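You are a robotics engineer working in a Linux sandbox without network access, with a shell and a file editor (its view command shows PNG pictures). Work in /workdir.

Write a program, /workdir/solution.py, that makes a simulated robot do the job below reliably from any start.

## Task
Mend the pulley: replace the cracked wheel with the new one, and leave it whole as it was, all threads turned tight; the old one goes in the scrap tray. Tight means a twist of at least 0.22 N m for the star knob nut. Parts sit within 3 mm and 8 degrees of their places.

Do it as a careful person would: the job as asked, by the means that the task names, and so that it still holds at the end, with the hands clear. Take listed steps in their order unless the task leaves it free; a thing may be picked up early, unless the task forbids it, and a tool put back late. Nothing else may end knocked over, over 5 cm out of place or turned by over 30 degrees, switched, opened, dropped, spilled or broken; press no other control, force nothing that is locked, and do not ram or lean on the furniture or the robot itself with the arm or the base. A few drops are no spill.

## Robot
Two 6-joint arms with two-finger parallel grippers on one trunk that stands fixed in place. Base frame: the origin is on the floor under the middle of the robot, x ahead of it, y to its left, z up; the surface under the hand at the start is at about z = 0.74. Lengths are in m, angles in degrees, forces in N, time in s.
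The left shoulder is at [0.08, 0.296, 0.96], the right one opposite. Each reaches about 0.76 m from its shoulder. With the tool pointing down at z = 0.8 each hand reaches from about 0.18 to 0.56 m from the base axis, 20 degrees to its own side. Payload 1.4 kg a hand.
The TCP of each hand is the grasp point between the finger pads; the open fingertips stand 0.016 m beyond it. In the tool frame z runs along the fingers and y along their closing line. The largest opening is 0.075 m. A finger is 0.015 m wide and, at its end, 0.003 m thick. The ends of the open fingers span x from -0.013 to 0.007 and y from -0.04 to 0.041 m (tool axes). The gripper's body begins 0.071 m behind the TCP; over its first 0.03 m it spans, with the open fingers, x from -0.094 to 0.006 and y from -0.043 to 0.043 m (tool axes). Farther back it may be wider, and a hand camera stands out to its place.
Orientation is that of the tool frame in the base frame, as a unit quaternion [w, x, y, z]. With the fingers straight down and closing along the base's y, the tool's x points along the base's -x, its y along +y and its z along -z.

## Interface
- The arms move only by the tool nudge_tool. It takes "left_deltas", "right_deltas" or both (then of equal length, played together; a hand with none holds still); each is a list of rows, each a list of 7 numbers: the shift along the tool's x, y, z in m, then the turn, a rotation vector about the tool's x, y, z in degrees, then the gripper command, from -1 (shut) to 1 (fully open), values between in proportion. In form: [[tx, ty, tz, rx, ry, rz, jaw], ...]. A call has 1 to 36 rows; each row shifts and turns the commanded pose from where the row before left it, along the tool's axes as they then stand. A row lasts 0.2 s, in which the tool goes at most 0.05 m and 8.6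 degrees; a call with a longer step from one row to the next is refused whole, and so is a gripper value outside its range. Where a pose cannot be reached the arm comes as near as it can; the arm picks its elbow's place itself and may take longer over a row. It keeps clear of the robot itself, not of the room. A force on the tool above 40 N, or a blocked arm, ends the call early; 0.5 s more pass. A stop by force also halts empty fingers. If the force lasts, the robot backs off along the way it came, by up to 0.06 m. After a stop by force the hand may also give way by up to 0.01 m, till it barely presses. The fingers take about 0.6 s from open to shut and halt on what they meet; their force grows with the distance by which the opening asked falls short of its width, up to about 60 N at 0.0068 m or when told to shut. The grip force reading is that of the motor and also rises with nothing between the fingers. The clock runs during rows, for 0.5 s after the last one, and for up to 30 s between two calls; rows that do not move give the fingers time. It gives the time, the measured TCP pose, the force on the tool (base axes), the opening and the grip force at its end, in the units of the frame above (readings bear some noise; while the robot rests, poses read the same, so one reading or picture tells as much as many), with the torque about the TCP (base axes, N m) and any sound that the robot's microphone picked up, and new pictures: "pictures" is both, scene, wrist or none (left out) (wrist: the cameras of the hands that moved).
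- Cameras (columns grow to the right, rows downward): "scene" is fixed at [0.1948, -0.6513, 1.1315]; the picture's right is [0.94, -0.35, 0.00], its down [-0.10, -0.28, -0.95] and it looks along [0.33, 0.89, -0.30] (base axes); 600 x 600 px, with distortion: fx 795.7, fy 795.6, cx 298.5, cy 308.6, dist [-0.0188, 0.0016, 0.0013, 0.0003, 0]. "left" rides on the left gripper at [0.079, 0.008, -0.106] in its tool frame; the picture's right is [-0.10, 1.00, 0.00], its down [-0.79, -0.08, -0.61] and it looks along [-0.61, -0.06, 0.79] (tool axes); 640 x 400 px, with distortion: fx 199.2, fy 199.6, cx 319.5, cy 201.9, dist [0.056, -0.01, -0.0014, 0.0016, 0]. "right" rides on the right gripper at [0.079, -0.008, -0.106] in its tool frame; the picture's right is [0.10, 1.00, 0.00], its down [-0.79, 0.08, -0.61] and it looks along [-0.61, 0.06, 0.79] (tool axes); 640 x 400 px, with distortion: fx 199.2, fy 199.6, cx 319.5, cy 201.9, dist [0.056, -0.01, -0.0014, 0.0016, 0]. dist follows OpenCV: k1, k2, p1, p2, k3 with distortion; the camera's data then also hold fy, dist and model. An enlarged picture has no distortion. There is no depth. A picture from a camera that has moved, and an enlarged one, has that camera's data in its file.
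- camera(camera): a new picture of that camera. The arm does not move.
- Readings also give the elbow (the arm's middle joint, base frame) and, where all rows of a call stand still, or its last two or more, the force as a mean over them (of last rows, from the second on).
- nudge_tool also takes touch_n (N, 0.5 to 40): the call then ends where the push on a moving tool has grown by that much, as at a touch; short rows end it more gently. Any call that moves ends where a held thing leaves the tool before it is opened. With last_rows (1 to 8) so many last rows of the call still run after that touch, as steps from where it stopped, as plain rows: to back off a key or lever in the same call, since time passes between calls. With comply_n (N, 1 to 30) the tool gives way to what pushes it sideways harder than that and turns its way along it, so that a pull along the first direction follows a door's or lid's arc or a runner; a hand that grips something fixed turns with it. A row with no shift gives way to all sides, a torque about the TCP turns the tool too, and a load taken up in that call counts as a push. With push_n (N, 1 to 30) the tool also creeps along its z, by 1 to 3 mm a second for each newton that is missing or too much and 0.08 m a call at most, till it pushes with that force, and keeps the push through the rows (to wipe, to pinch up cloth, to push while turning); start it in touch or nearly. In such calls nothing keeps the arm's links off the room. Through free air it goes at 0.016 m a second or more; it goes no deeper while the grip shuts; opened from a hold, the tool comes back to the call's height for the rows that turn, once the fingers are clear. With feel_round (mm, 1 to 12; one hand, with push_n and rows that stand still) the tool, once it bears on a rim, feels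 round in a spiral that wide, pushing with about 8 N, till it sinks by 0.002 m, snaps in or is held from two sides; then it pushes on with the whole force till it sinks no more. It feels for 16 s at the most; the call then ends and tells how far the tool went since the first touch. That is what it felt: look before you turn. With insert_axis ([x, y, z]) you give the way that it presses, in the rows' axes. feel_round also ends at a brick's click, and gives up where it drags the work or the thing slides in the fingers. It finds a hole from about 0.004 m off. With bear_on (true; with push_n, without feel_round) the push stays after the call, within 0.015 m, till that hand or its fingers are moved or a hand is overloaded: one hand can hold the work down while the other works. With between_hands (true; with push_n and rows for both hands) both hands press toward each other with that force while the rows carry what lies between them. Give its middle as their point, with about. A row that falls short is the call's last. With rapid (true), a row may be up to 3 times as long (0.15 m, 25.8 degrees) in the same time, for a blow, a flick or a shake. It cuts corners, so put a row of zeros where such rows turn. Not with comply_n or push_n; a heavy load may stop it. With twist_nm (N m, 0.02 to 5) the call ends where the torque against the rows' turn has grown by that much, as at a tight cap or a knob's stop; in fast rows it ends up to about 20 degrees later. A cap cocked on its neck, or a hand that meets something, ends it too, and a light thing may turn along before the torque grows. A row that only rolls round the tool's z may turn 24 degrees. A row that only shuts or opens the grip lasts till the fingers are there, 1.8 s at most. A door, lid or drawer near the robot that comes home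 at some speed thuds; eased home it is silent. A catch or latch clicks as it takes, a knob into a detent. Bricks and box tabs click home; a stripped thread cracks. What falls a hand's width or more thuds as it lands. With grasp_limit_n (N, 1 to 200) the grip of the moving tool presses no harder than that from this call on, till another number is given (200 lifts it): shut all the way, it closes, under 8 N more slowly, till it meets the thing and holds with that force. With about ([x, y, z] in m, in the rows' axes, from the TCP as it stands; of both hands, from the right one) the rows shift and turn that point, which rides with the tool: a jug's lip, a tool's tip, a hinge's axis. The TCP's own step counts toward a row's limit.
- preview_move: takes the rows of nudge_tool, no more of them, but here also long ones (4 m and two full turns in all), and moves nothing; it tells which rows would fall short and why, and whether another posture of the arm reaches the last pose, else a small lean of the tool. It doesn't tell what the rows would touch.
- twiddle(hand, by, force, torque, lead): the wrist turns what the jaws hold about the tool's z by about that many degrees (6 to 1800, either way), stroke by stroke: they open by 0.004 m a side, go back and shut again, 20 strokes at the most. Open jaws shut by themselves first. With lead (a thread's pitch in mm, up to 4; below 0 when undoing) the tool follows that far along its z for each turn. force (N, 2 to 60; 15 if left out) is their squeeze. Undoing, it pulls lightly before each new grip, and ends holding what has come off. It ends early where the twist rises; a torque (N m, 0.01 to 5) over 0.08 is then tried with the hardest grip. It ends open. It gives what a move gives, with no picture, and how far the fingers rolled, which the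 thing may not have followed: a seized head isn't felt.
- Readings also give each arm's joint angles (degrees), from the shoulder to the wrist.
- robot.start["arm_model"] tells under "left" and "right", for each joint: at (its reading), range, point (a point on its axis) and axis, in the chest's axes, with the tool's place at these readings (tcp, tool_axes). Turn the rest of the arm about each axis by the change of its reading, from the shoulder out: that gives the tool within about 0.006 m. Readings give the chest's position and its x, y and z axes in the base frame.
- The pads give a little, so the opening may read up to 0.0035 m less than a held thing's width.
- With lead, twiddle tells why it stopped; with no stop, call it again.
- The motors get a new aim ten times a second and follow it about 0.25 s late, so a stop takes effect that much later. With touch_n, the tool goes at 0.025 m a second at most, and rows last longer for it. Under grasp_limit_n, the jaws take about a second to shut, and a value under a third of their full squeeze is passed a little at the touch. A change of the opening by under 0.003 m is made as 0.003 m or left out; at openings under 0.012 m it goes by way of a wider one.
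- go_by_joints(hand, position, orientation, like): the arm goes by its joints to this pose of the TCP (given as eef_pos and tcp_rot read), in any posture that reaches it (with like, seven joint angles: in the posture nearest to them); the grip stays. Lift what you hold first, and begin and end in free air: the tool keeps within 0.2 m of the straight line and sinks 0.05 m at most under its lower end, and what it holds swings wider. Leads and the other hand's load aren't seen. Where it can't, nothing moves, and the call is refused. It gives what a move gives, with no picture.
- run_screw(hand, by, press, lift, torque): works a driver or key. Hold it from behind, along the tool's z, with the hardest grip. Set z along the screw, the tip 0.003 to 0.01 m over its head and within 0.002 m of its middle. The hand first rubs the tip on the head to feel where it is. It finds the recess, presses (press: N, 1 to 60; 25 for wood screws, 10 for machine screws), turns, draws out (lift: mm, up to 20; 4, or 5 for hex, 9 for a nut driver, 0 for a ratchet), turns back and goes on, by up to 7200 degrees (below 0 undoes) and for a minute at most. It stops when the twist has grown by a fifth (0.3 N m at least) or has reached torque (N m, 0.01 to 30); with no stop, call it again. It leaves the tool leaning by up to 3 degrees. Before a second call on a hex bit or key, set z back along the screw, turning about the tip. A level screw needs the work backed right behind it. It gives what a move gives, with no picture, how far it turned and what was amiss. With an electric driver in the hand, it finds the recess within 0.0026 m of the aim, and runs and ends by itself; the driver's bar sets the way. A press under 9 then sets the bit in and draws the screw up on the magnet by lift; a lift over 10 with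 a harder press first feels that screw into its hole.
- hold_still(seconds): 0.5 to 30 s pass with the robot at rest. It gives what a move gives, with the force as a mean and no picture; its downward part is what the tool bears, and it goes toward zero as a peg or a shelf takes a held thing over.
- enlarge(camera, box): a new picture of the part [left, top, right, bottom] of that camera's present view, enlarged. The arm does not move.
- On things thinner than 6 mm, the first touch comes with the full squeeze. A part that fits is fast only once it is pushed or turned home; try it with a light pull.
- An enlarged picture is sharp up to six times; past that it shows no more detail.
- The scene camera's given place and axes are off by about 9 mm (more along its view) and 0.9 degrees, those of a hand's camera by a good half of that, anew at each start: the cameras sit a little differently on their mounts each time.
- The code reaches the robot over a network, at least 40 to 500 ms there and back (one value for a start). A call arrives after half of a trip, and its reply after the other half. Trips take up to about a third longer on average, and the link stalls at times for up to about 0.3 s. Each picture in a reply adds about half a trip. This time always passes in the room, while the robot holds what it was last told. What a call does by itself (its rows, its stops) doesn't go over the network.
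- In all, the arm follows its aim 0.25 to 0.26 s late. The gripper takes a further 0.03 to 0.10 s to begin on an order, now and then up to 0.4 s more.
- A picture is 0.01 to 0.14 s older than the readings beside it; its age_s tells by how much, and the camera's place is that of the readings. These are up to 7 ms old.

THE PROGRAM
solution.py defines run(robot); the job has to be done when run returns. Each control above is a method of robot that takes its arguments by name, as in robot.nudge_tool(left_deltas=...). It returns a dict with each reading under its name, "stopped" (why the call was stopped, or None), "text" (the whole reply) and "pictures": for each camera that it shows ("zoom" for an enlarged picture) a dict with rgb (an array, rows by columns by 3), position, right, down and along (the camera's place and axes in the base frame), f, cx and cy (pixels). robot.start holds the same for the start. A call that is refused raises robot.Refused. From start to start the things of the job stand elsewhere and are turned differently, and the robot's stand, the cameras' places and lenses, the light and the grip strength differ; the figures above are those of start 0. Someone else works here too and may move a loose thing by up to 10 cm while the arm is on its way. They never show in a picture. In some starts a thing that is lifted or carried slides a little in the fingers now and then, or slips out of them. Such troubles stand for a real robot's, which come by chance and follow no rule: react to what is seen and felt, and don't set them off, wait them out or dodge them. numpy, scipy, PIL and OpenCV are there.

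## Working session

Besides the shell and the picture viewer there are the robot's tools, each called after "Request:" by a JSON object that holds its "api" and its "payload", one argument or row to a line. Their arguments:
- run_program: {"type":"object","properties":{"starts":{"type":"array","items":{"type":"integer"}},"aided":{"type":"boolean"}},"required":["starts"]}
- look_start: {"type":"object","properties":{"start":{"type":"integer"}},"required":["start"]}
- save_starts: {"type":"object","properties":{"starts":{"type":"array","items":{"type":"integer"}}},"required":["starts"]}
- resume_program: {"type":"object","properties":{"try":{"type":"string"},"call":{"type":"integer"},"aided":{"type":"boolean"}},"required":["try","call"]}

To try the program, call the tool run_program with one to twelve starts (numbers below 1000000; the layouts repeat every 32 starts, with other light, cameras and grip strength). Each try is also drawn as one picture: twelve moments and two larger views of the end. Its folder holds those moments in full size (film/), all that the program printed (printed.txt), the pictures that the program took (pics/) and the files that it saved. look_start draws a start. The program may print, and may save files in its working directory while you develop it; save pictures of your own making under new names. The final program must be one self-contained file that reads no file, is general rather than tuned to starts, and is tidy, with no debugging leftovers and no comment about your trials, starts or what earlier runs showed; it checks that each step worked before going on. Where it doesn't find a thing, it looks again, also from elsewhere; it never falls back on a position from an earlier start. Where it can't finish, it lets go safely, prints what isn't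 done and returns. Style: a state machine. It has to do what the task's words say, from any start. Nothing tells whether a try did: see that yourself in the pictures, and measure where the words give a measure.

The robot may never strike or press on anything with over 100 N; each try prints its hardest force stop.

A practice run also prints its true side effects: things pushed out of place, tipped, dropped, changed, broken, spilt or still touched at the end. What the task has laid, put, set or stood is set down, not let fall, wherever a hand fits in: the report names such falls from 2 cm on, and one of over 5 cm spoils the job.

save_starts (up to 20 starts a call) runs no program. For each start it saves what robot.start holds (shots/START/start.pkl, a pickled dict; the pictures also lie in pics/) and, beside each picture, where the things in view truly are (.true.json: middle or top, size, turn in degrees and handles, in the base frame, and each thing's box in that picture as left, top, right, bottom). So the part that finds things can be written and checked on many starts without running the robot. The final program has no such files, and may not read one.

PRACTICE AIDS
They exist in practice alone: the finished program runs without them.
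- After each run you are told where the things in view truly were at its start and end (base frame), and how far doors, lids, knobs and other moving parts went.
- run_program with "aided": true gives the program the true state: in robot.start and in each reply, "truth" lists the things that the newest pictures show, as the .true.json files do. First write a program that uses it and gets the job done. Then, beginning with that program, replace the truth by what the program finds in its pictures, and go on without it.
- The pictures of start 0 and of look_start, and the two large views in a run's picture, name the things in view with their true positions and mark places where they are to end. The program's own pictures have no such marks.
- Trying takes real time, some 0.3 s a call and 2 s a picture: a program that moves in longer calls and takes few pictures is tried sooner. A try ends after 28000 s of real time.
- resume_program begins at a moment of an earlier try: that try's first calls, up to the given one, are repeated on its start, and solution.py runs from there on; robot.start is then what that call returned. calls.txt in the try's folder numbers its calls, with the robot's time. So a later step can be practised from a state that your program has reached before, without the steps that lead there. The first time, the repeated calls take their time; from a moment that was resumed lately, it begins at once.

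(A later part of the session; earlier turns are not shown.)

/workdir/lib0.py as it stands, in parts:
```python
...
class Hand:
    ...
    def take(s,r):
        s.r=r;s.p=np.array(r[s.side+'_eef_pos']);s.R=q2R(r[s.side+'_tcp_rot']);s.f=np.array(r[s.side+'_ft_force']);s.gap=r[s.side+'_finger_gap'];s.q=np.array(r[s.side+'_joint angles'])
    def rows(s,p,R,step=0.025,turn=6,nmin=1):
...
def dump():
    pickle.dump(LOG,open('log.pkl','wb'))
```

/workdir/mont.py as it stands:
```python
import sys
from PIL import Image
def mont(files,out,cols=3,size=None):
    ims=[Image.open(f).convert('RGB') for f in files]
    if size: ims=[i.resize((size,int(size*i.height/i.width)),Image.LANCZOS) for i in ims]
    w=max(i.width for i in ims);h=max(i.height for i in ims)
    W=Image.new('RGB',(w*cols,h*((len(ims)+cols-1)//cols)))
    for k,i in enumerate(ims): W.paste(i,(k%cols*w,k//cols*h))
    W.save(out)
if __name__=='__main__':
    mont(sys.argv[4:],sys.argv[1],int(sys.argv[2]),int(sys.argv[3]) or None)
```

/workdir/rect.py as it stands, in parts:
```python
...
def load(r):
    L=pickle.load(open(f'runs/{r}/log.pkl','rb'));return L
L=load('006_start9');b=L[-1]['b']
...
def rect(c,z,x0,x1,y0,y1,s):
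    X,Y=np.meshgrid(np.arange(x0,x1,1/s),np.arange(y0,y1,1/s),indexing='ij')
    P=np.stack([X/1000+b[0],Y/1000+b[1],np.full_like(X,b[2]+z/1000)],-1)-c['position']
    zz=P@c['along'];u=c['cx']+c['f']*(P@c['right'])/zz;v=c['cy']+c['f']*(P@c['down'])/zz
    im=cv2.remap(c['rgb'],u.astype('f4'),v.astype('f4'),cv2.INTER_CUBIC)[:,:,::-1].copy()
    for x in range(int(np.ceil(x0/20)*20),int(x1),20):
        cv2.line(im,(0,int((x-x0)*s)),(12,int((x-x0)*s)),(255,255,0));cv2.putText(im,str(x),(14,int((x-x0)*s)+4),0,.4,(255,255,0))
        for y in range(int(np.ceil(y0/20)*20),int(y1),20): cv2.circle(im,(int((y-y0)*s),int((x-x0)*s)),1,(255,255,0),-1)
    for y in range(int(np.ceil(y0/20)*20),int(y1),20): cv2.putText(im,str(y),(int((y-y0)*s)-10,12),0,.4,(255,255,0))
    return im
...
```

View /workdir/pics/m.png

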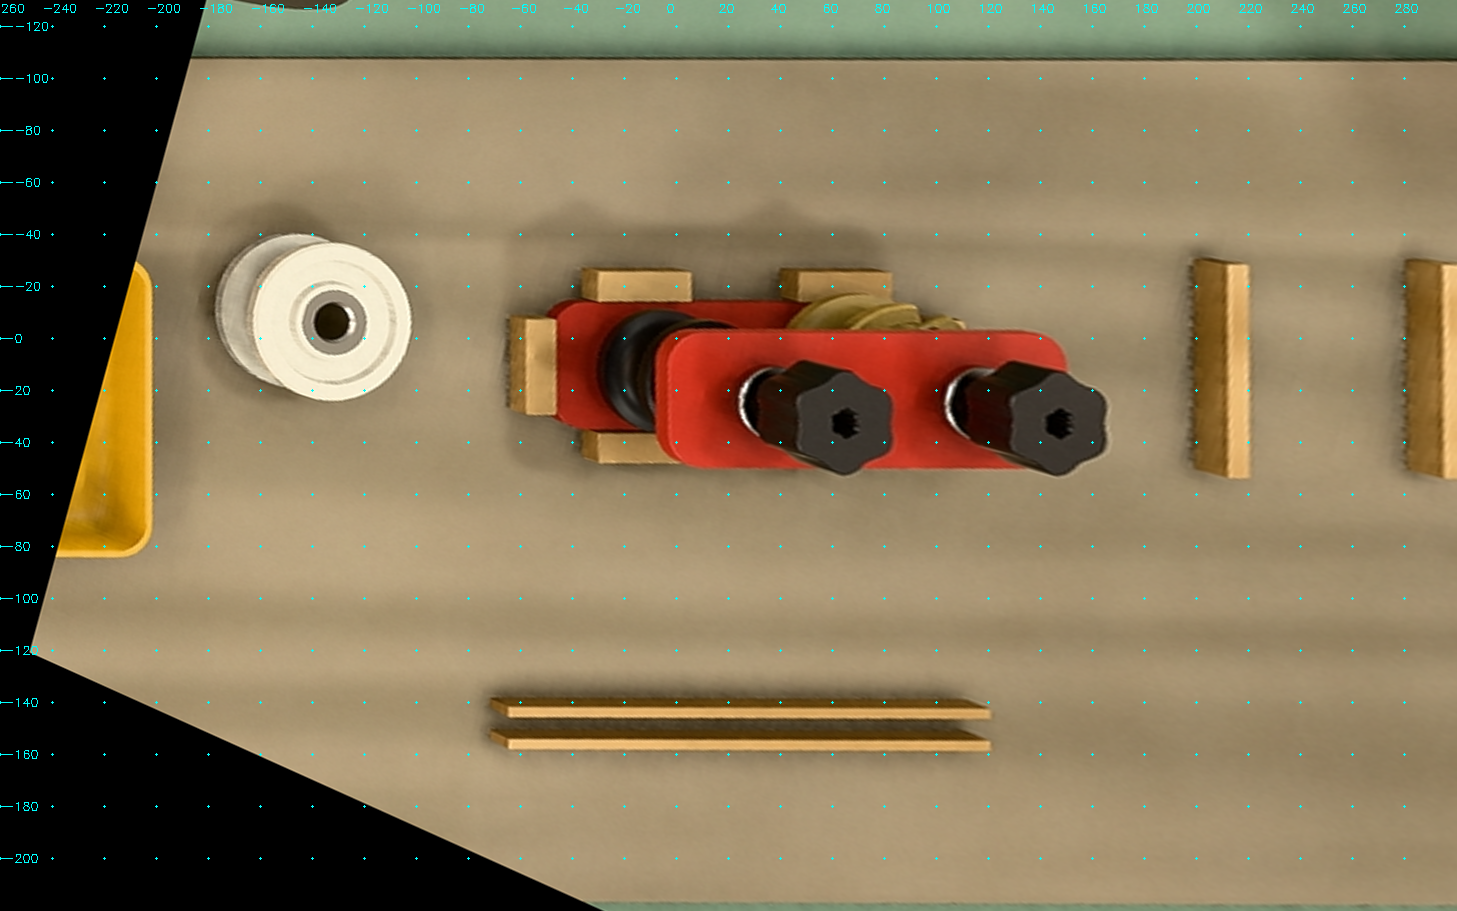

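View /workdir/pics/m2.png

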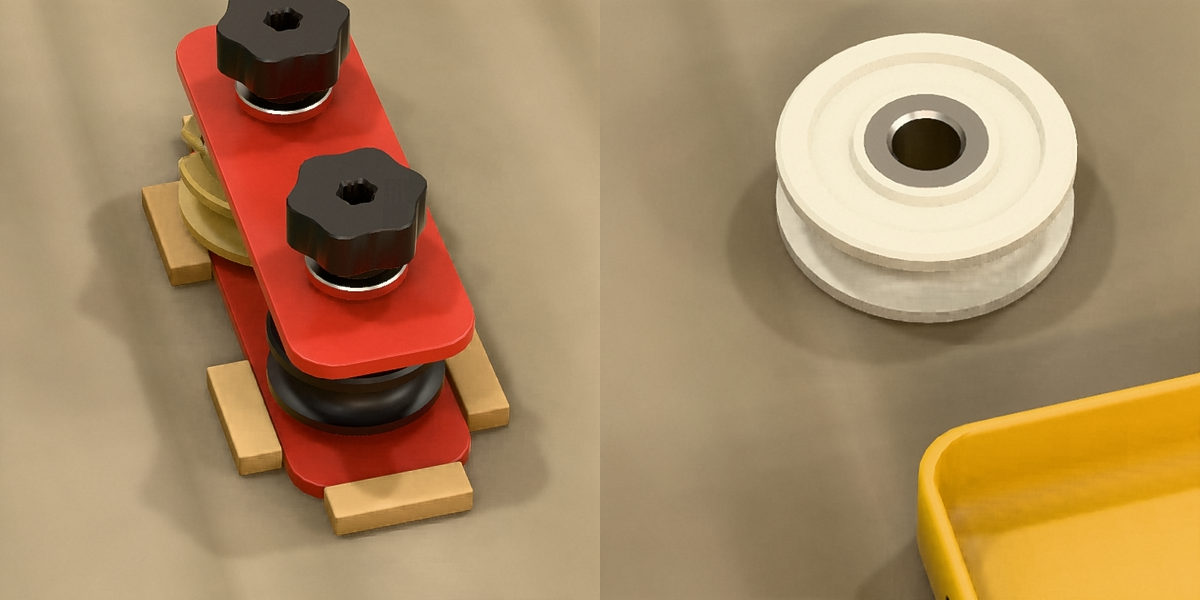

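```bash
mkdir -p /workdir/src; cd /workdir
cat > src/a_geom.py <<'E'
import math

import cv2
import numpy as np
from scipy.spatial import ConvexHull
from scipy.spatial.transform import Rotation

# ----------------------------------------------------------------------------------------------
# Rigid poses (4 x 4 matrices; millimetres and degrees throughout)
# ----------------------------------------------------------------------------------------------

UP = np.array([0.0, 0.0, 1.0])


def turn(rotvec):
    return Rotation.from_rotvec(np.radians(rotvec)).as_matrix()


def rotvec(R):
    return np.degrees(Rotation.from_matrix(R).as_rotvec())


def pose(p=(0, 0, 0), R=None):
    T = np.eye(4)
    T[:3, 3] = p
    if R is not None:
        T[:3, :3] = R
    return T


def upright(p, yaw=0.0):
    return pose(p, turn([0, 0, yaw]))


def inverse(T):
    return pose(-T[:3, :3].T @ T[:3, 3], T[:3, :3].T)


def apply(T, points):
    return np.asarray(points, float) @ T[:3, :3].T + T[:3, 3]


def moved(T, step):
    """T shifted by step[:3] and turned about its own origin by step[3:], in the outer axes."""
    return pose(T[:3, 3] + step[:3], turn(step[3:]) @ T[:3, :3])


def shifted(T, shift):
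    return pose(T[:3, 3] + shift, T[:3, :3])


def difference(A, B):
    """The step that moves B to A."""
    return np.r_[A[:3, 3] - B[:3, 3], rotvec(A[:3, :3] @ B[:3, :3].T)]


def unit(v):
    v = np.asarray(v, float)
    return v / np.maximum(np.linalg.norm(v, axis=-1, keepdims=True), 1e-12)


def norm(v):
    return float(np.linalg.norm(v))


def wrap(angle, period=360.0):
    return (angle + period / 2) % period - period / 2


def yaw_of(T):
    return math.degrees(math.atan2(T[1, 0] - T[0, 1], T[0, 0] + T[1, 1]))


def lean_of(T):
    return math.degrees(math.acos(np.clip(T[2, 2], -1, 1)))


# ----------------------------------------------------------------------------------------------
# Shapes: every thing is a stack of slabs, each an outline drawn up between two heights
# ----------------------------------------------------------------------------------------------

def circle(radius, lobes=0, depth=0.0):
    a = np.linspace(0, 2 * np.pi, 72, endpoint=False)
    r = radius - depth * (1 - np.cos(lobes * a)) / 2
    return np.c_[r * np.cos(a), r * np.sin(a)]


def oblong(x, y, size_x, size_y, corner):
    points = []
    for k, (sx, sy) in enumerate([(1, 1), (-1, 1), (-1, -1), (1, -1)]):
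        a = np.radians(np.linspace(0, 90, 7 if corner > 2 else 2) + 90 * k)
        points.append(np.c_[x + sx * (size_x / 2 - corner) + corner * np.cos(a),
                            y + sy * (size_y / 2 - corner) + corner * np.sin(a)])
    return np.vstack(points)


def hull_planes(points):
    return np.unique(np.round(ConvexHull(points).equations, 6), axis=0)


class Slab:
    """`hole` marks an inner outline, of which only the rim is looked for and which hides nothing."""

    def __init__(self, outline, low, high, colour, bevel=0.0, hole=False, spacing=2.0, seen=True):
        self.low, self.high, self.colour, self.bevel = low, high, colour, bevel
        self.hole, self.seen, self.corners = hole, seen, outline
        sides = np.roll(outline, -1, 0) - outline
        lengths = np.linalg.norm(sides, axis=1)
        self.corner_normals = unit(np.c_[sides[:, 1], -sides[:, 0]])
        ends = np.cumsum(lengths)
        at = (np.arange(max(16, int(ends[-1] / spacing))) + 0.5)
        at *= ends[-1] / len(at)
        k = np.searchsorted(ends, at)
        self.points = outline[k] + sides[k] * (1 - (ends[k] - at) / lengths[k])[:, None]
        self.normals = self.corner_normals[k]
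        coarse = outline[::3] if len(outline) > 40 else outline
        self.vertices = np.vstack([np.c_[coarse, np.full(len(coarse), z)] for z in (low, high)])
        self.planes = None if hole else hull_planes(self.vertices)

    def edges(self, eye):
        """Points on the edges facing `eye`: places, directions, outward ways, and which are outlines."""
        found = []
        flat = np.c_[self.normals, np.zeros(len(self.normals))]
        along = np.cross(UP, flat)
        side_seen = ((eye[:2] - self.points) * self.normals).sum(1) > 0
        for z, sign in ((self.high, 1), (self.low, -1)):
            face_seen = (eye[2] - z) * sign > 0
            at = np.c_[self.points, np.full(len(self.points), z)]
            across = unit(np.cross(along, at - eye))
            middle = unit(flat + sign * UP)
            if self.hole:
                if face_seen:
                    across *= np.sign((across * flat).sum(1))[:, None]
                    found.append((at, along, across, np.zeros(len(at), bool)))
                continue
            across *= np.sign((across * middle).sum(1))[:, None]
            rim = side_seen != face_seen
            at = at + self.bevel * (np.where(rim[:, None], across, middle) - flat - sign * UP)
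            keep = side_seen | face_seen
            found.append((at[keep], along[keep], across[keep], rim[keep]))
        if not self.hole and self.high - self.low > 3:
            front = ((eye[:2] - self.corners) * self.corner_normals).sum(1) > 0
            heights = np.arange(self.low + 1.5, self.high - 1.0, 2.0)
            for k in np.nonzero(front != np.roll(front, 1))[0]:
                at = np.c_[np.tile(self.corners[k], (len(heights), 1)), heights]
                across = unit(np.cross(UP, at - eye))
                across *= np.sign(across[:, :2] @ (self.corner_normals[k] + self.corner_normals[k - 1]))[:, None]
                found.append((at, np.tile(UP, (len(at), 1)), across, np.ones(len(at), bool)))
        if not found:
            return np.zeros((0, 3)), np.zeros((0, 3)), np.zeros((0, 3)), np.zeros(0, bool)
        return tuple(np.concatenate(part) for part in zip(*found))


def hidden(planes, eye, points, margin):
    """Which of the sight lines from `eye` to `points` pass through the convex solid `planes`."""
    start = planes[:, :3] @ eye + planes[:, 3] - margin
    rays = points - eye
    rate = rays @ planes[:, :3].T
    with np.errstate(divide="ignore", invalid="ignore"):
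        cross = -start / rate
    enter = np.where(rate < 0, cross, -np.inf).max(1)
    leave = np.where(rate >= 0, cross, np.inf).min(1)
    return (enter < leave) & (leave > 0) & (enter < 1 - (2.5 * abs(margin) + 0.8) / np.linalg.norm(rays, axis=1))
E
python3 - <<'E'
import pickle,cv2,numpy as np
L=pickle.load(open('/workdir/runs/006_start9/log.pkl','rb'))
F=[e for e in L if e['tag']=='finger']
for e in F: print(e['side'],e['r'][e['side']+'_finger_gap'],e['r'][e['side']+'_grip_force'])
cv2.imwrite('/workdir/pics/m.png',np.vstack([np.hstack([F[0]['pics'][1]['rgb'][:398],F[3]['pics'][1]['rgb'][:398]]),np.hstack([F[4]['pics'][1]['rgb'][:398],F[6]['pics'][1]['rgb'][:398]])])[:,:,::-1])
E
```

```text
left 0.0749 0.1
left 0.049 0.0
left 0.0259 0.0
left 0.0 42.5
right 0.0749 0.0
right 0.049 0.1
right 0.0259 0.0
right 0.0 41.8
```

View /workdir/pics/m.png

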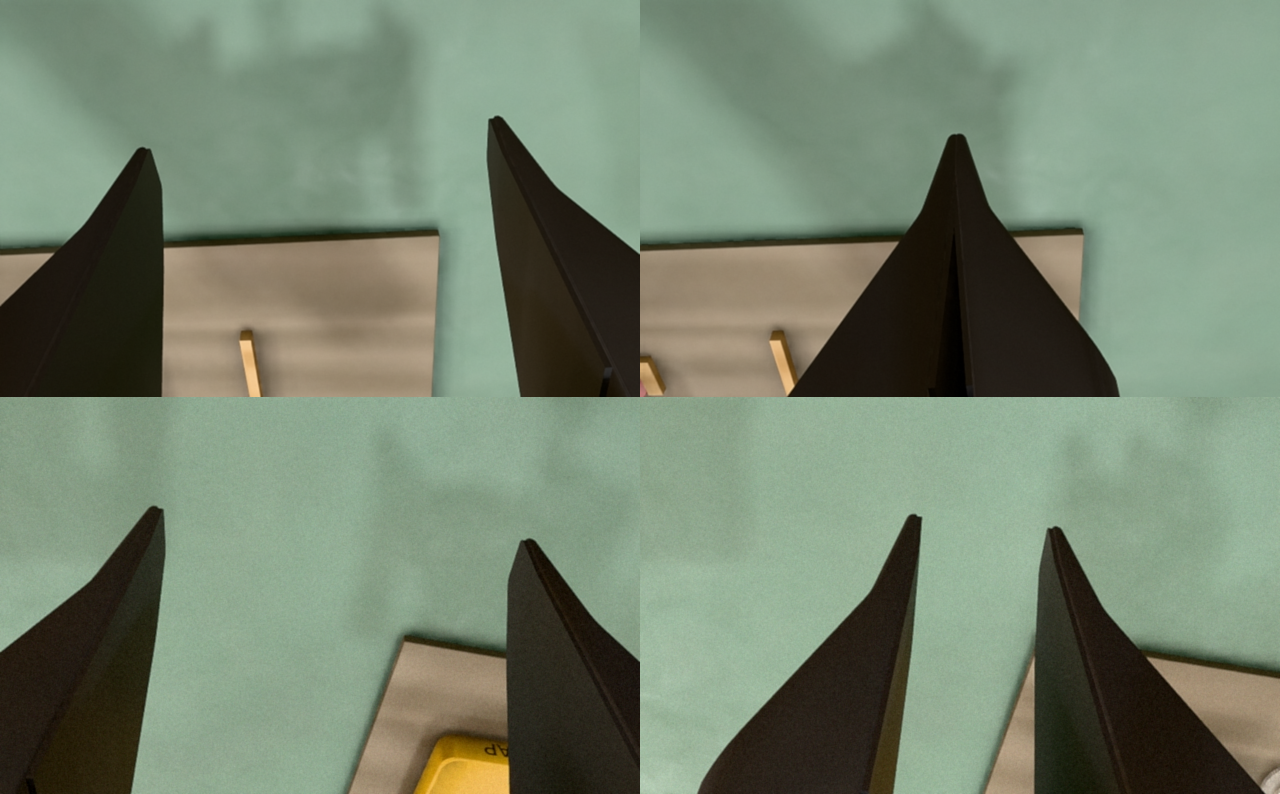

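```bash
cd /workdir; cat > dev1.py <<'E'
exec(open('/workdir/src/a_geom.py').read())
import pickle
np.set_printoptions(precision=2,suppress=True,linewidth=170)
class View:
    def __init__(s,pic):
        s.rgb=pic['rgb'];s.h,s.w=s.rgb.shape[:2]
        s.f=np.array([pic['f'],pic.get('fy',pic['f'])]);s.c=np.array([pic['cx'],pic['cy']]);s.dist=pic.get('dist',np.zeros(5))
        R=Rotation.from_matrix(np.c_[pic['right'],pic['down'],pic['along']]).as_matrix()
        s.told=pose(np.array(pic['position'])*1000,R)
        s.img=cv2.GaussianBlur(s.rgb.astype('f4'),(0,0),0.7)
    def project(s,P):
        z=np.maximum(P[...,2],1.0);x,y=P[...,0]/z,P[...,1]/z
        k1,k2,p1,p2,_=s.dist;r2=np.minimum(x*x+y*y,4.5);g=1+k1*r2+k2*r2*r2
        return np.stack([x*g+2*p1*x*y+p2*(r2+2*x*x),y*g+p1*(r2+2*y*y)+2*p2*x*y],-1)*s.f+s.c
    def at(s,uv):
        uv=uv.astype('f4');return cv2.remap(s.img,uv[...,0],uv[...,1],cv2.INTER_LINEAR,borderMode=cv2.BORDER_REPLICATE)
G0=dict(cx=30.5,cy=36,cl=36,cw=12,ch=7,ey=76.5,el=36,nx=136,ng=6,nw=4,nl=180,nh=8,wy0=186,wy1=266,ww=8,wl=80,wh=10,wx=0,cb=0.6,
  bh=5,cr=10,c0=41.6,c1=46.6,pb=0.5,k0=59,k1=71.6,kr=18,kd=2.4,kb=0.8,kyaw=0.,ny=0.,bx0=-115,bx1=205,bz=9)
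def model(g):
    S=[]
    for sx in(1,-1):
        for sy in(1,-1): S.append(Slab(oblong(sx*g['cx'],sy*g['cy'],g['cw'],g['cl'],0.01),0,g['ch'],'wood',g['cb']))
        S.append(Slab(oblong(0,sx*g['ey'],g['el'],g['cw'],0.01),0,g['ch'],'wood',g['cb']))
        S.append(Slab(oblong(g['nx']+sx*g['ng'],g['ny'],g['nw'],g['nl'],0.01),0,g['nh'],'wood',g['cb'],spacing=4))
    for k in('wy0','wy1'): S.append(Slab(oblong(g['wx'],g[k],g['wl'],g['ww'],0.01),0,g['wh'],'wood',g['cb'],spacing=3))
    S.append(Slab(oblong(0,0,48,140,g['cr']),0,g['bh'],'red',g['pb']))
    S.append(Slab(oblong(0,0,48,140,g['cr']),g['c0'],g['c1'],'red',g['pb']))
    for sy in (1,-1):
        S.append(Slab(circle(g['kr'],6,g['kd'])@turn([0,0,g['kyaw']-90])[:2,:2].T+[0,sy*36],g['k0'],g['k1'],'black',g['kb'],spacing=1.5))
        S.append(Slab(circle(13)+[0,sy*36],g['c1'],g['c1']+4,'steel',seen=False))
        S.append(Slab(circle(10)+[0,sy*36],g['c1']+4,g['k0'],'black',seen=False))
        S.append(Slab(circle(29 if sy>0 else 23)+[0,sy*36],9,29,'x',seen=False))
    S.append(Slab(oblong((g['bx0']+g['bx1'])/2,0,g['bx1']-g['bx0'],780,0.01),-g['bz'],0,'board',spacing=10))
    return S
def samples(S,cam,blockers=()):
    eye=cam[:3,3];out=[]
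    for i,s in enumerate(S):
        if not s.seen: continue
        P,D,N,rim=s.edges(eye);ok=np.ones(len(P),bool)
        if s.colour=='wood': ok&=P[:,2]>1.2
        if s.colour=='board': ok&=P[:,2]>-1
        for j,o in enumerate(S):
            if j!=i and o.planes is not None and o.colour!='board': ok&=~hidden(o.planes,eye,P,0.5)
        for pl in blockers: ok&=~hidden(pl,eye,P,2)
        out.append((P[ok],D[ok],N[ok],rim[ok],np.full(ok.sum(),i),np.nonzero(ok)[0]))
    return [np.concatenate(a) for a in zip(*out)]
def search(v,cam,P,D,N,reach,sigma):
    Ci=inverse(cam);Pc=apply(Ci,P);uv=v.project(Pc)
    J=np.stack([(v.project(Pc+Ci[:3,k]*0.1)-uv)/0.1 for k in range(3)],-1)
    t=np.einsum('nij,nj->ni',J,D);t=unit(t);n=np.c_[t[:,1],-t[:,0]]
    n*=np.sign(np.einsum('ni,nij,nj->n',n,J,N))[:,None]
    ok=(Pc[:,2]>20)&(uv>3).all(1)&(uv<[v.w-4,v.h-4]).all(1)
    k=np.arange(-reach-2,reach+3)
    prof=sum(v.at(uv[:,None]+k[None,:,None]*n[:,None]+o*t[:,None]) for o in(-1.5,0,1.5))/3
    prof=np.sqrt(prof+8)*16
    gr=np.linalg.norm(prof[:,2:]-prof[:,:-2],axis=2)/2
    m=gr[:,1:-1];pk=(m>gr[:,:-2])&(m>=gr[:,2:])&(m>2.5)
    sc=pk*np.minimum(m,25)*np.exp(-0.5*(k[2:-2]/sigma)**2)
    b=sc.argmax(1);i=np.arange(len(P));a,c,d=gr[i,b],gr[i,b+1],gr[i,b+2]
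    off=k[2:-2][b]+0.5*(a-d)/np.minimum(a-2*c+d,-1e-6)
    return ok&(sc[i,b]>0),off,np.einsum('ni,nij->nj',n,J),c,uv,n,ok
def fitcam(views,cam,S,blockers=lambda c:(),sched=(12,8,5,3,2,2),sig=(20,20,20,8,8,8)):
    cam0=cam.copy()
    for reach in sched:
        P,D,N,rim,_,_=samples(S,cam,blockers(cam));A=[];r=[];W=[]
        for v in views:
            sc=v.f[0]/views[0].f[0]
            if sc>1.5 and reach>3: continue
            ok,off,g,st,*_=search(v,cam,P,D,N,int(reach*max(1,sc*.7))+1,reach*max(1,sc*.7)/1.5)
            A.append(-np.c_[g,np.cross(P-cam[:3,3],g)*np.pi/180][ok]);r.append(off[ok]);W.append((np.minimum(st,15)/15)[ok])
        A,r,W=map(np.concatenate,(A,r,W));x=np.zeros(6);Pi=np.diag(1/np.array(sig)**2)
        for s in np.geomspace(reach/2,max(0.5,reach/8),6):
            w=W/(1+((r-A@x)/s)**2)**2
            x=np.linalg.solve(A.T@(A*w[:,None])+Pi,A.T@(w*r)-Pi@difference(cam,cam0))
        cam=moved(cam,x)
    return cam,np.mean(np.abs(r-A@x)<1)
def redmap(v):
    im=v.img;return np.clip(((im[...,0]-im[...,1:].max(2))/(im[...,0]+15)-0.3)*8,-1,1)
def coarse(v,cam,S,m=60):
    red=redmap(v);best=None
    for roll in(-6,-3,0,3,6):
        c=cam@pose(R=turn([0,0,roll]));T=np.zeros(red.shape,'f4')
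        for s in sorted([s for s in S if s.colour not in('board','wood')],key=lambda s:s.high):
            cv2.fillConvexPoly(T,cv2.convexHull(np.round(v.project(apply(inverse(c),s.vertices))).astype('i4')),float(s.colour=='red'))
        R=cv2.matchTemplate(cv2.copyMakeBorder(red,m,m,m,m,cv2.BORDER_CONSTANT,value=0),T,cv2.TM_CCORR)
        _,sc,_,loc=cv2.minMaxLoc(R)
        if best is None or sc>best[0]: best=(sc,c,np.array(loc)-m)
    _,c,d=best
    P=apply(inverse(c),[0,0,30]);uv=v.project(P);Q=P.copy()
    for _ in range(8): Q[:2]+=(uv+d-v.project(Q))/v.f*Q[2]*0.8
    w=np.degrees(np.cross(unit(Q),unit(P)))
    return c@pose(R=turn(w))
def draw(v,cam,S,blockers=(),k=2):
    im=cv2.resize(v.rgb,None,fx=k,fy=k,interpolation=cv2.INTER_CUBIC)[:,:,::-1].copy()
    P,D,N,rim,_,_=samples(S,cam,blockers)
    ok,off,g,st,uv,n,vis=search(v,cam,P,D,N,4,3)
    for u,o,f,s in zip(uv,ok,off,vis):
        if s: cv2.circle(im,tuple(np.round((u+.5)*k-.5).astype(int)),1,(0,255,0) if o and abs(f)<1 else (255,0,255),-1)
    return im
def q2R(q): return Rotation.from_quat([q[1],q[2],q[3],q[0]]).as_matrix()
def toolpose(r,side): return pose(np.array(r[side+'_eef_pos'])*1000,q2R(r[side+'_tcp_rot']))
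FS=[(16,-7,3,3),(-8,-16,6,8),(-65,-50,8,35),(-71,-94,8,40)]
def fingerblock(tool,gap):
    out=[]
    for sy in(1,-1):
        for a,b in zip(FS,FS[1:]):
            out.append(hull_planes(apply(tool,[[x,sy*(gap/2+y),z] for z,x0,x1,t in(a,b) for x in(x0-4,x1+4) for y in(-4,t+4)])))
    out.append(hull_planes(apply(tool,[[x,y,z] for x in(-94,10) for y in(-70,70) for z in(-62,-200)])))
    return out
E
cat > t1.py <<'E'
from dev1 import *
S=model(G0);res=[]
for run in['006_start9','006_start29','006_start1']:
    L=pickle.load(open(f'runs/{run}/log.pkl','rb'));b=L[-1]['b']*1000
    for n,e in enumerate(L[:-1]):
        if e['tag']=='finger': continue
        V=[View(p) for p in e['pics']];cam=shifted(V[0].told,-b)
        if e['tag']=='view':
            mount=inverse(V[0].told)@toolpose(e['r'],e['side']);bl=lambda c:fingerblock(c@mount,75)
        else: bl=lambda c:()
        c=coarse(V[0],cam,S);c,q=fitcam(V,c,S,bl)
        if run=='006_start9':print(n,e['side'],difference(c,cam),round(q,2))
        res.append(dict(run=run,n=n,cam=c,told=cam,q=q,mount=mount if e['tag']=='view' else None))
        if run=='006_start9' and n in(0,11): cv2.imwrite(f'pics/d{n}.png',draw(V[1] if n else V[1],c,S,bl(c),k=2 if n else 1))
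pickle.dump(res,open('cams.pkl','wb'))
E
time python3 t1.py; python3 mont.py pics/m.png 2 0 pics/d11.png pics/d0.png
```

```text
0 left [ -5.36 -15.96 -17.01   0.27  -0.05   0.23] 0.64
9 left [-8.75  7.23  7.99  0.64  1.27  2.22] 0.63
10 left [-10.69   4.85   7.36   0.69   1.51   1.95] 0.65
11 left [-9.47  3.08  7.97  0.92  1.56  2.01] 0.63
12 left [-5.94 -5.61  8.32  1.95  1.39  2.83] 0.45
13 left [-0.23 -5.23  4.92  2.11  1.26  2.05] 0.49
14 left [-7.06 -6.03  7.86  1.85  1.13  2.89] 0.58
15 left [-9.03  2.54  7.93  0.85  1.47  1.95] 0.64
16 left [-4.44  7.39 11.97  1.71  3.3   2.26] 0.51
17 left [ 3.66 -9.29 25.01 11.97  3.65  1.3 ] 0.43
18 left [-5.05  9.43 10.82  1.39  2.87  2.38] 0.57
19 left [-7.78  4.75  8.16  0.84  1.76  2.13] 0.62
20 left [-7.52  7.41  4.87  0.82  2.09  2.08] 0.52
21 left [-4.8   9.43  6.39  1.85  3.28  2.13] 0.5
22 left [-2.57  0.82  6.25  5.88  1.37  2.63] 0.44
23 left [ 1.24 11.74  8.03  1.94  3.41  1.89] 0.6
24 left [11.22  5.3   2.21  0.69  6.03  0.78] 0.54
25 left [-7.    7.29 10.42  0.63  1.58  2.14] 0.62
26 left [-8.86 -0.46  8.97  2.17  0.21  2.81] 0.58
27 left [-5.72  5.49  7.68  1.8   1.67  2.6 ] 0.65
28 left [-9.61 -4.63 13.07  3.08  2.46  3.81] 0.64
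29 left [-7.35 -0.56  8.4   1.12  2.29  3.04] 0.64
30 left [-11.35   3.94   6.7    1.52  -0.61   1.82] 0.56
31 left [-9.81  5.39  7.4   0.8   1.39  1.93] 0.62
32 right [  5.79 -10.87   3.23  -3.45  -1.44   5.03] 0.72
33 right [  9.83 -10.61   4.4   -4.01  -1.95   4.75] 0.71
34 right [  4.49 -10.77   2.39  -3.61  -2.16   4.97] 0.7
35 right [  6.28 -11.02   3.13  -3.13  -0.93   4.83] 0.73
real	0m24.494s
user	0m20.908s
sys	0m0.626s
```

View /workdir/pics/d11.png

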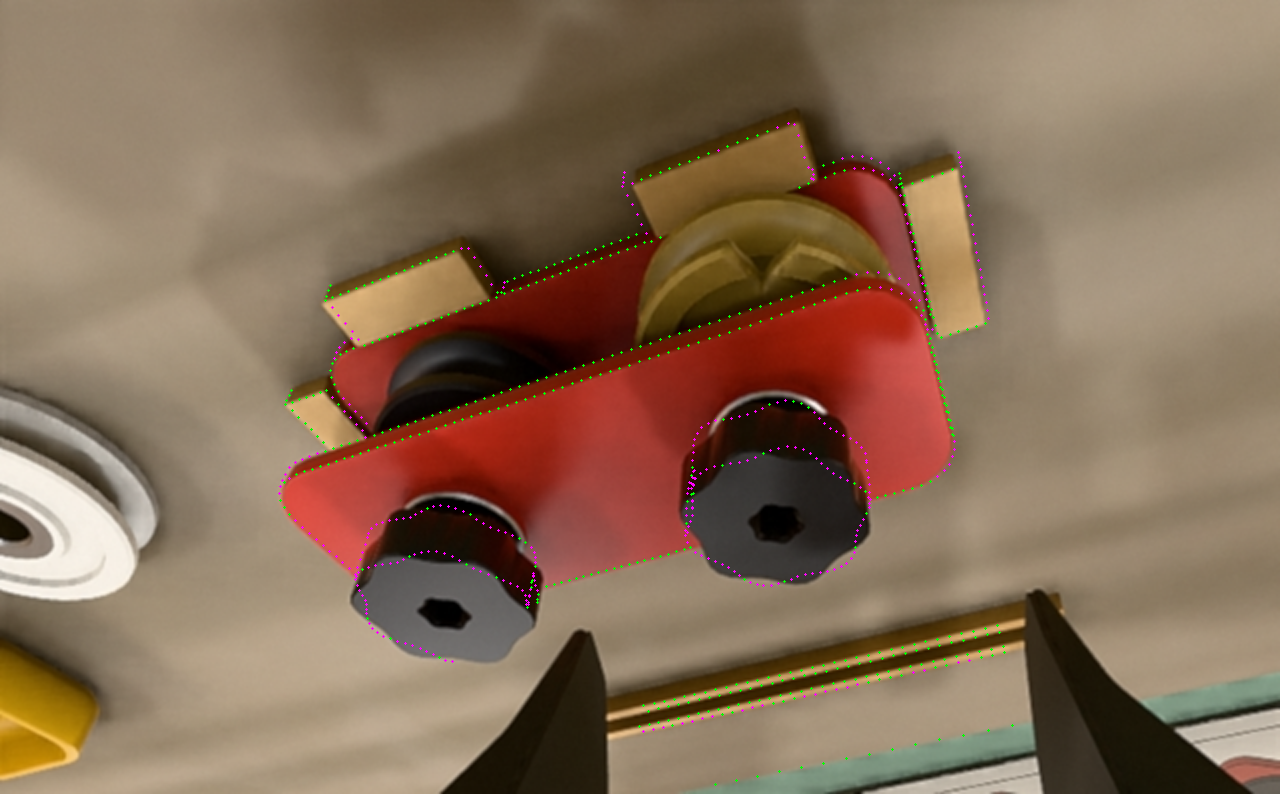

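```bash
cd /workdir; cat > t2.py <<'E'
from dev1 import *
from scipy.spatial import cKDTree
res=pickle.load(open('cams.pkl','rb'))
logs={r:pickle.load(open(f'runs/{r}/log.pkl','rb')) for r in['006_start9','006_start29','006_start1']}
g=dict(G0);g.update(kyaw=30.,cy=36.5,cl=34)
keys=[k for k in g if k not in('bz',)]
res=[e for i,e in enumerate(res) if i%2==0 or e['mount'] is None]
for e in res: e['V']=[View(p) for p in logs[e['run']][e['n']]['pics']]
for it,reach in enumerate([6,5,4,3,3,2,2,2]):
    S=model(g);Sp=[model({**g,k:g[k]+0.01}) for k in keys]
    H=np.eye(len(keys))*1;bb=np.zeros(len(keys));st_=[];qs=[]
    for e in res:
        cam=e['cam'];bl=fingerblock(cam@e['mount'],75) if e['mount'] is not None else ()
        if it in(0,2,4): cam,_=fitcam(e['V'],cam,S,lambda c:bl,sched=(6,3));e['cam']=cam
        P,D,N,rim,si,pi=samples(S,cam,bl)
        dP=np.zeros((len(P),len(keys),3))
        for j,sp in enumerate(Sp):
            for i in np.unique(si):
                if np.array_equal(sp[i].corners,S[i].corners) and (sp[i].low,sp[i].high,sp[i].bevel)==(S[i].low,S[i].high,S[i].bevel): continue
                Q=sp[i].edges(cam[:3,3])[0];m=si==i
                d,ix=cKDTree(Q).query(P[m]);dP[m,j]=np.where(d[:,None]<0.05,(Q[ix]-P[m])/0.01,0)
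        A=[];r=[];W=[]
        for v in e['V']:
            sc=v.f[0]/e['V'][0].f[0];sc=min(sc,3)
            ok,off,gg,st,*_=search(v,cam,P,D,N,int(reach*sc)+1,reach*sc/1.5)
            A.append(np.c_[-gg,-np.cross(P-cam[:3,3],gg)*np.pi/180,np.einsum('njk,nk->nj',dP,gg)][ok]);r.append(off[ok]);W.append((np.minimum(st,15)/15/(1+(off/(reach*sc/3))**2)**2)[ok])
        A,r,W=map(np.concatenate,(A,r,W));M=A.T@(A*W[:,None]);y=A.T@(W*r);qs.append(np.mean(abs(r)<0.7))
        Ci=np.linalg.inv(M[:6,:6]+np.eye(6)*1e-3);H+=M[6:,6:]-M[6:,:6]@Ci@M[:6,6:];bb+=y[6:]-M[6:,:6]@Ci@y[:6];st_.append((Ci,M[:6,6:],y[:6]))
    dx=np.linalg.solve(H,bb)
    for k,d in zip(keys,dx): g[k]+=d
    for k in('cb','pb','kb'): g[k]=max(g[k],0)
    for e,(Ci,B,y) in zip(res,st_): e['cam']=moved(e['cam'],Ci@(y-B@dx))
    print(it,np.mean(qs))
print({k:round(float(v),2) for k,v in g.items()})
pickle.dump(g,open('g.pkl','wb'))
S=model(g)
for e in res:
    if e['run']=='006_start9' and e['n'] in(0,12): cv2.imwrite(f"pics/d{e['n']}.png",draw(e['V'][1],e['cam'],S,fingerblock(e['cam']@e['mount'],75) if e['n'] else (),k=2))
E
time python3 t2.py
```

```text
0 0.45936160360443895
1 0.48180408544419384
2 0.5455478383279438
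3 0.5873610397113861
4 0.6337759741623841
5 0.6603687332840699
6 0.6763012915979507
7 0.6853831356883082
{'cx': 30.35, 'cy': 37.53, 'cl': 34.73, 'cw': 10.94, 'ch': 6.31, 'ey': 76.38, 'el': 35.63, 'nx': 133.55, 'ng': 6.0, 'nw': -0.35, 'nl': 179.89, 'nh': 6.81, 'wy0': 180.16, 'wy1': 260.19, 'ww': 7.46, 'wl': 79.45, 'wh': 8.89, 'wx': 0.26, 'cb': 0.0, 'bh': 4.36, 'cr': 12.11, 'c0': 41.9, 'c1': 46.49, 'pb': 0.24, 'k0': 58.82, 'k1': 71.59, 'kr': 17.74, 'kd': 2.35, 'kb': 0.2, 'kyaw': 30.06, 'ny': -0.09, 'bx0': -114.96, 'bx1': 204.66, 'bz': 9.0}
real	0m50.249s
user	0m53.978s
sys	0m0.868s
```

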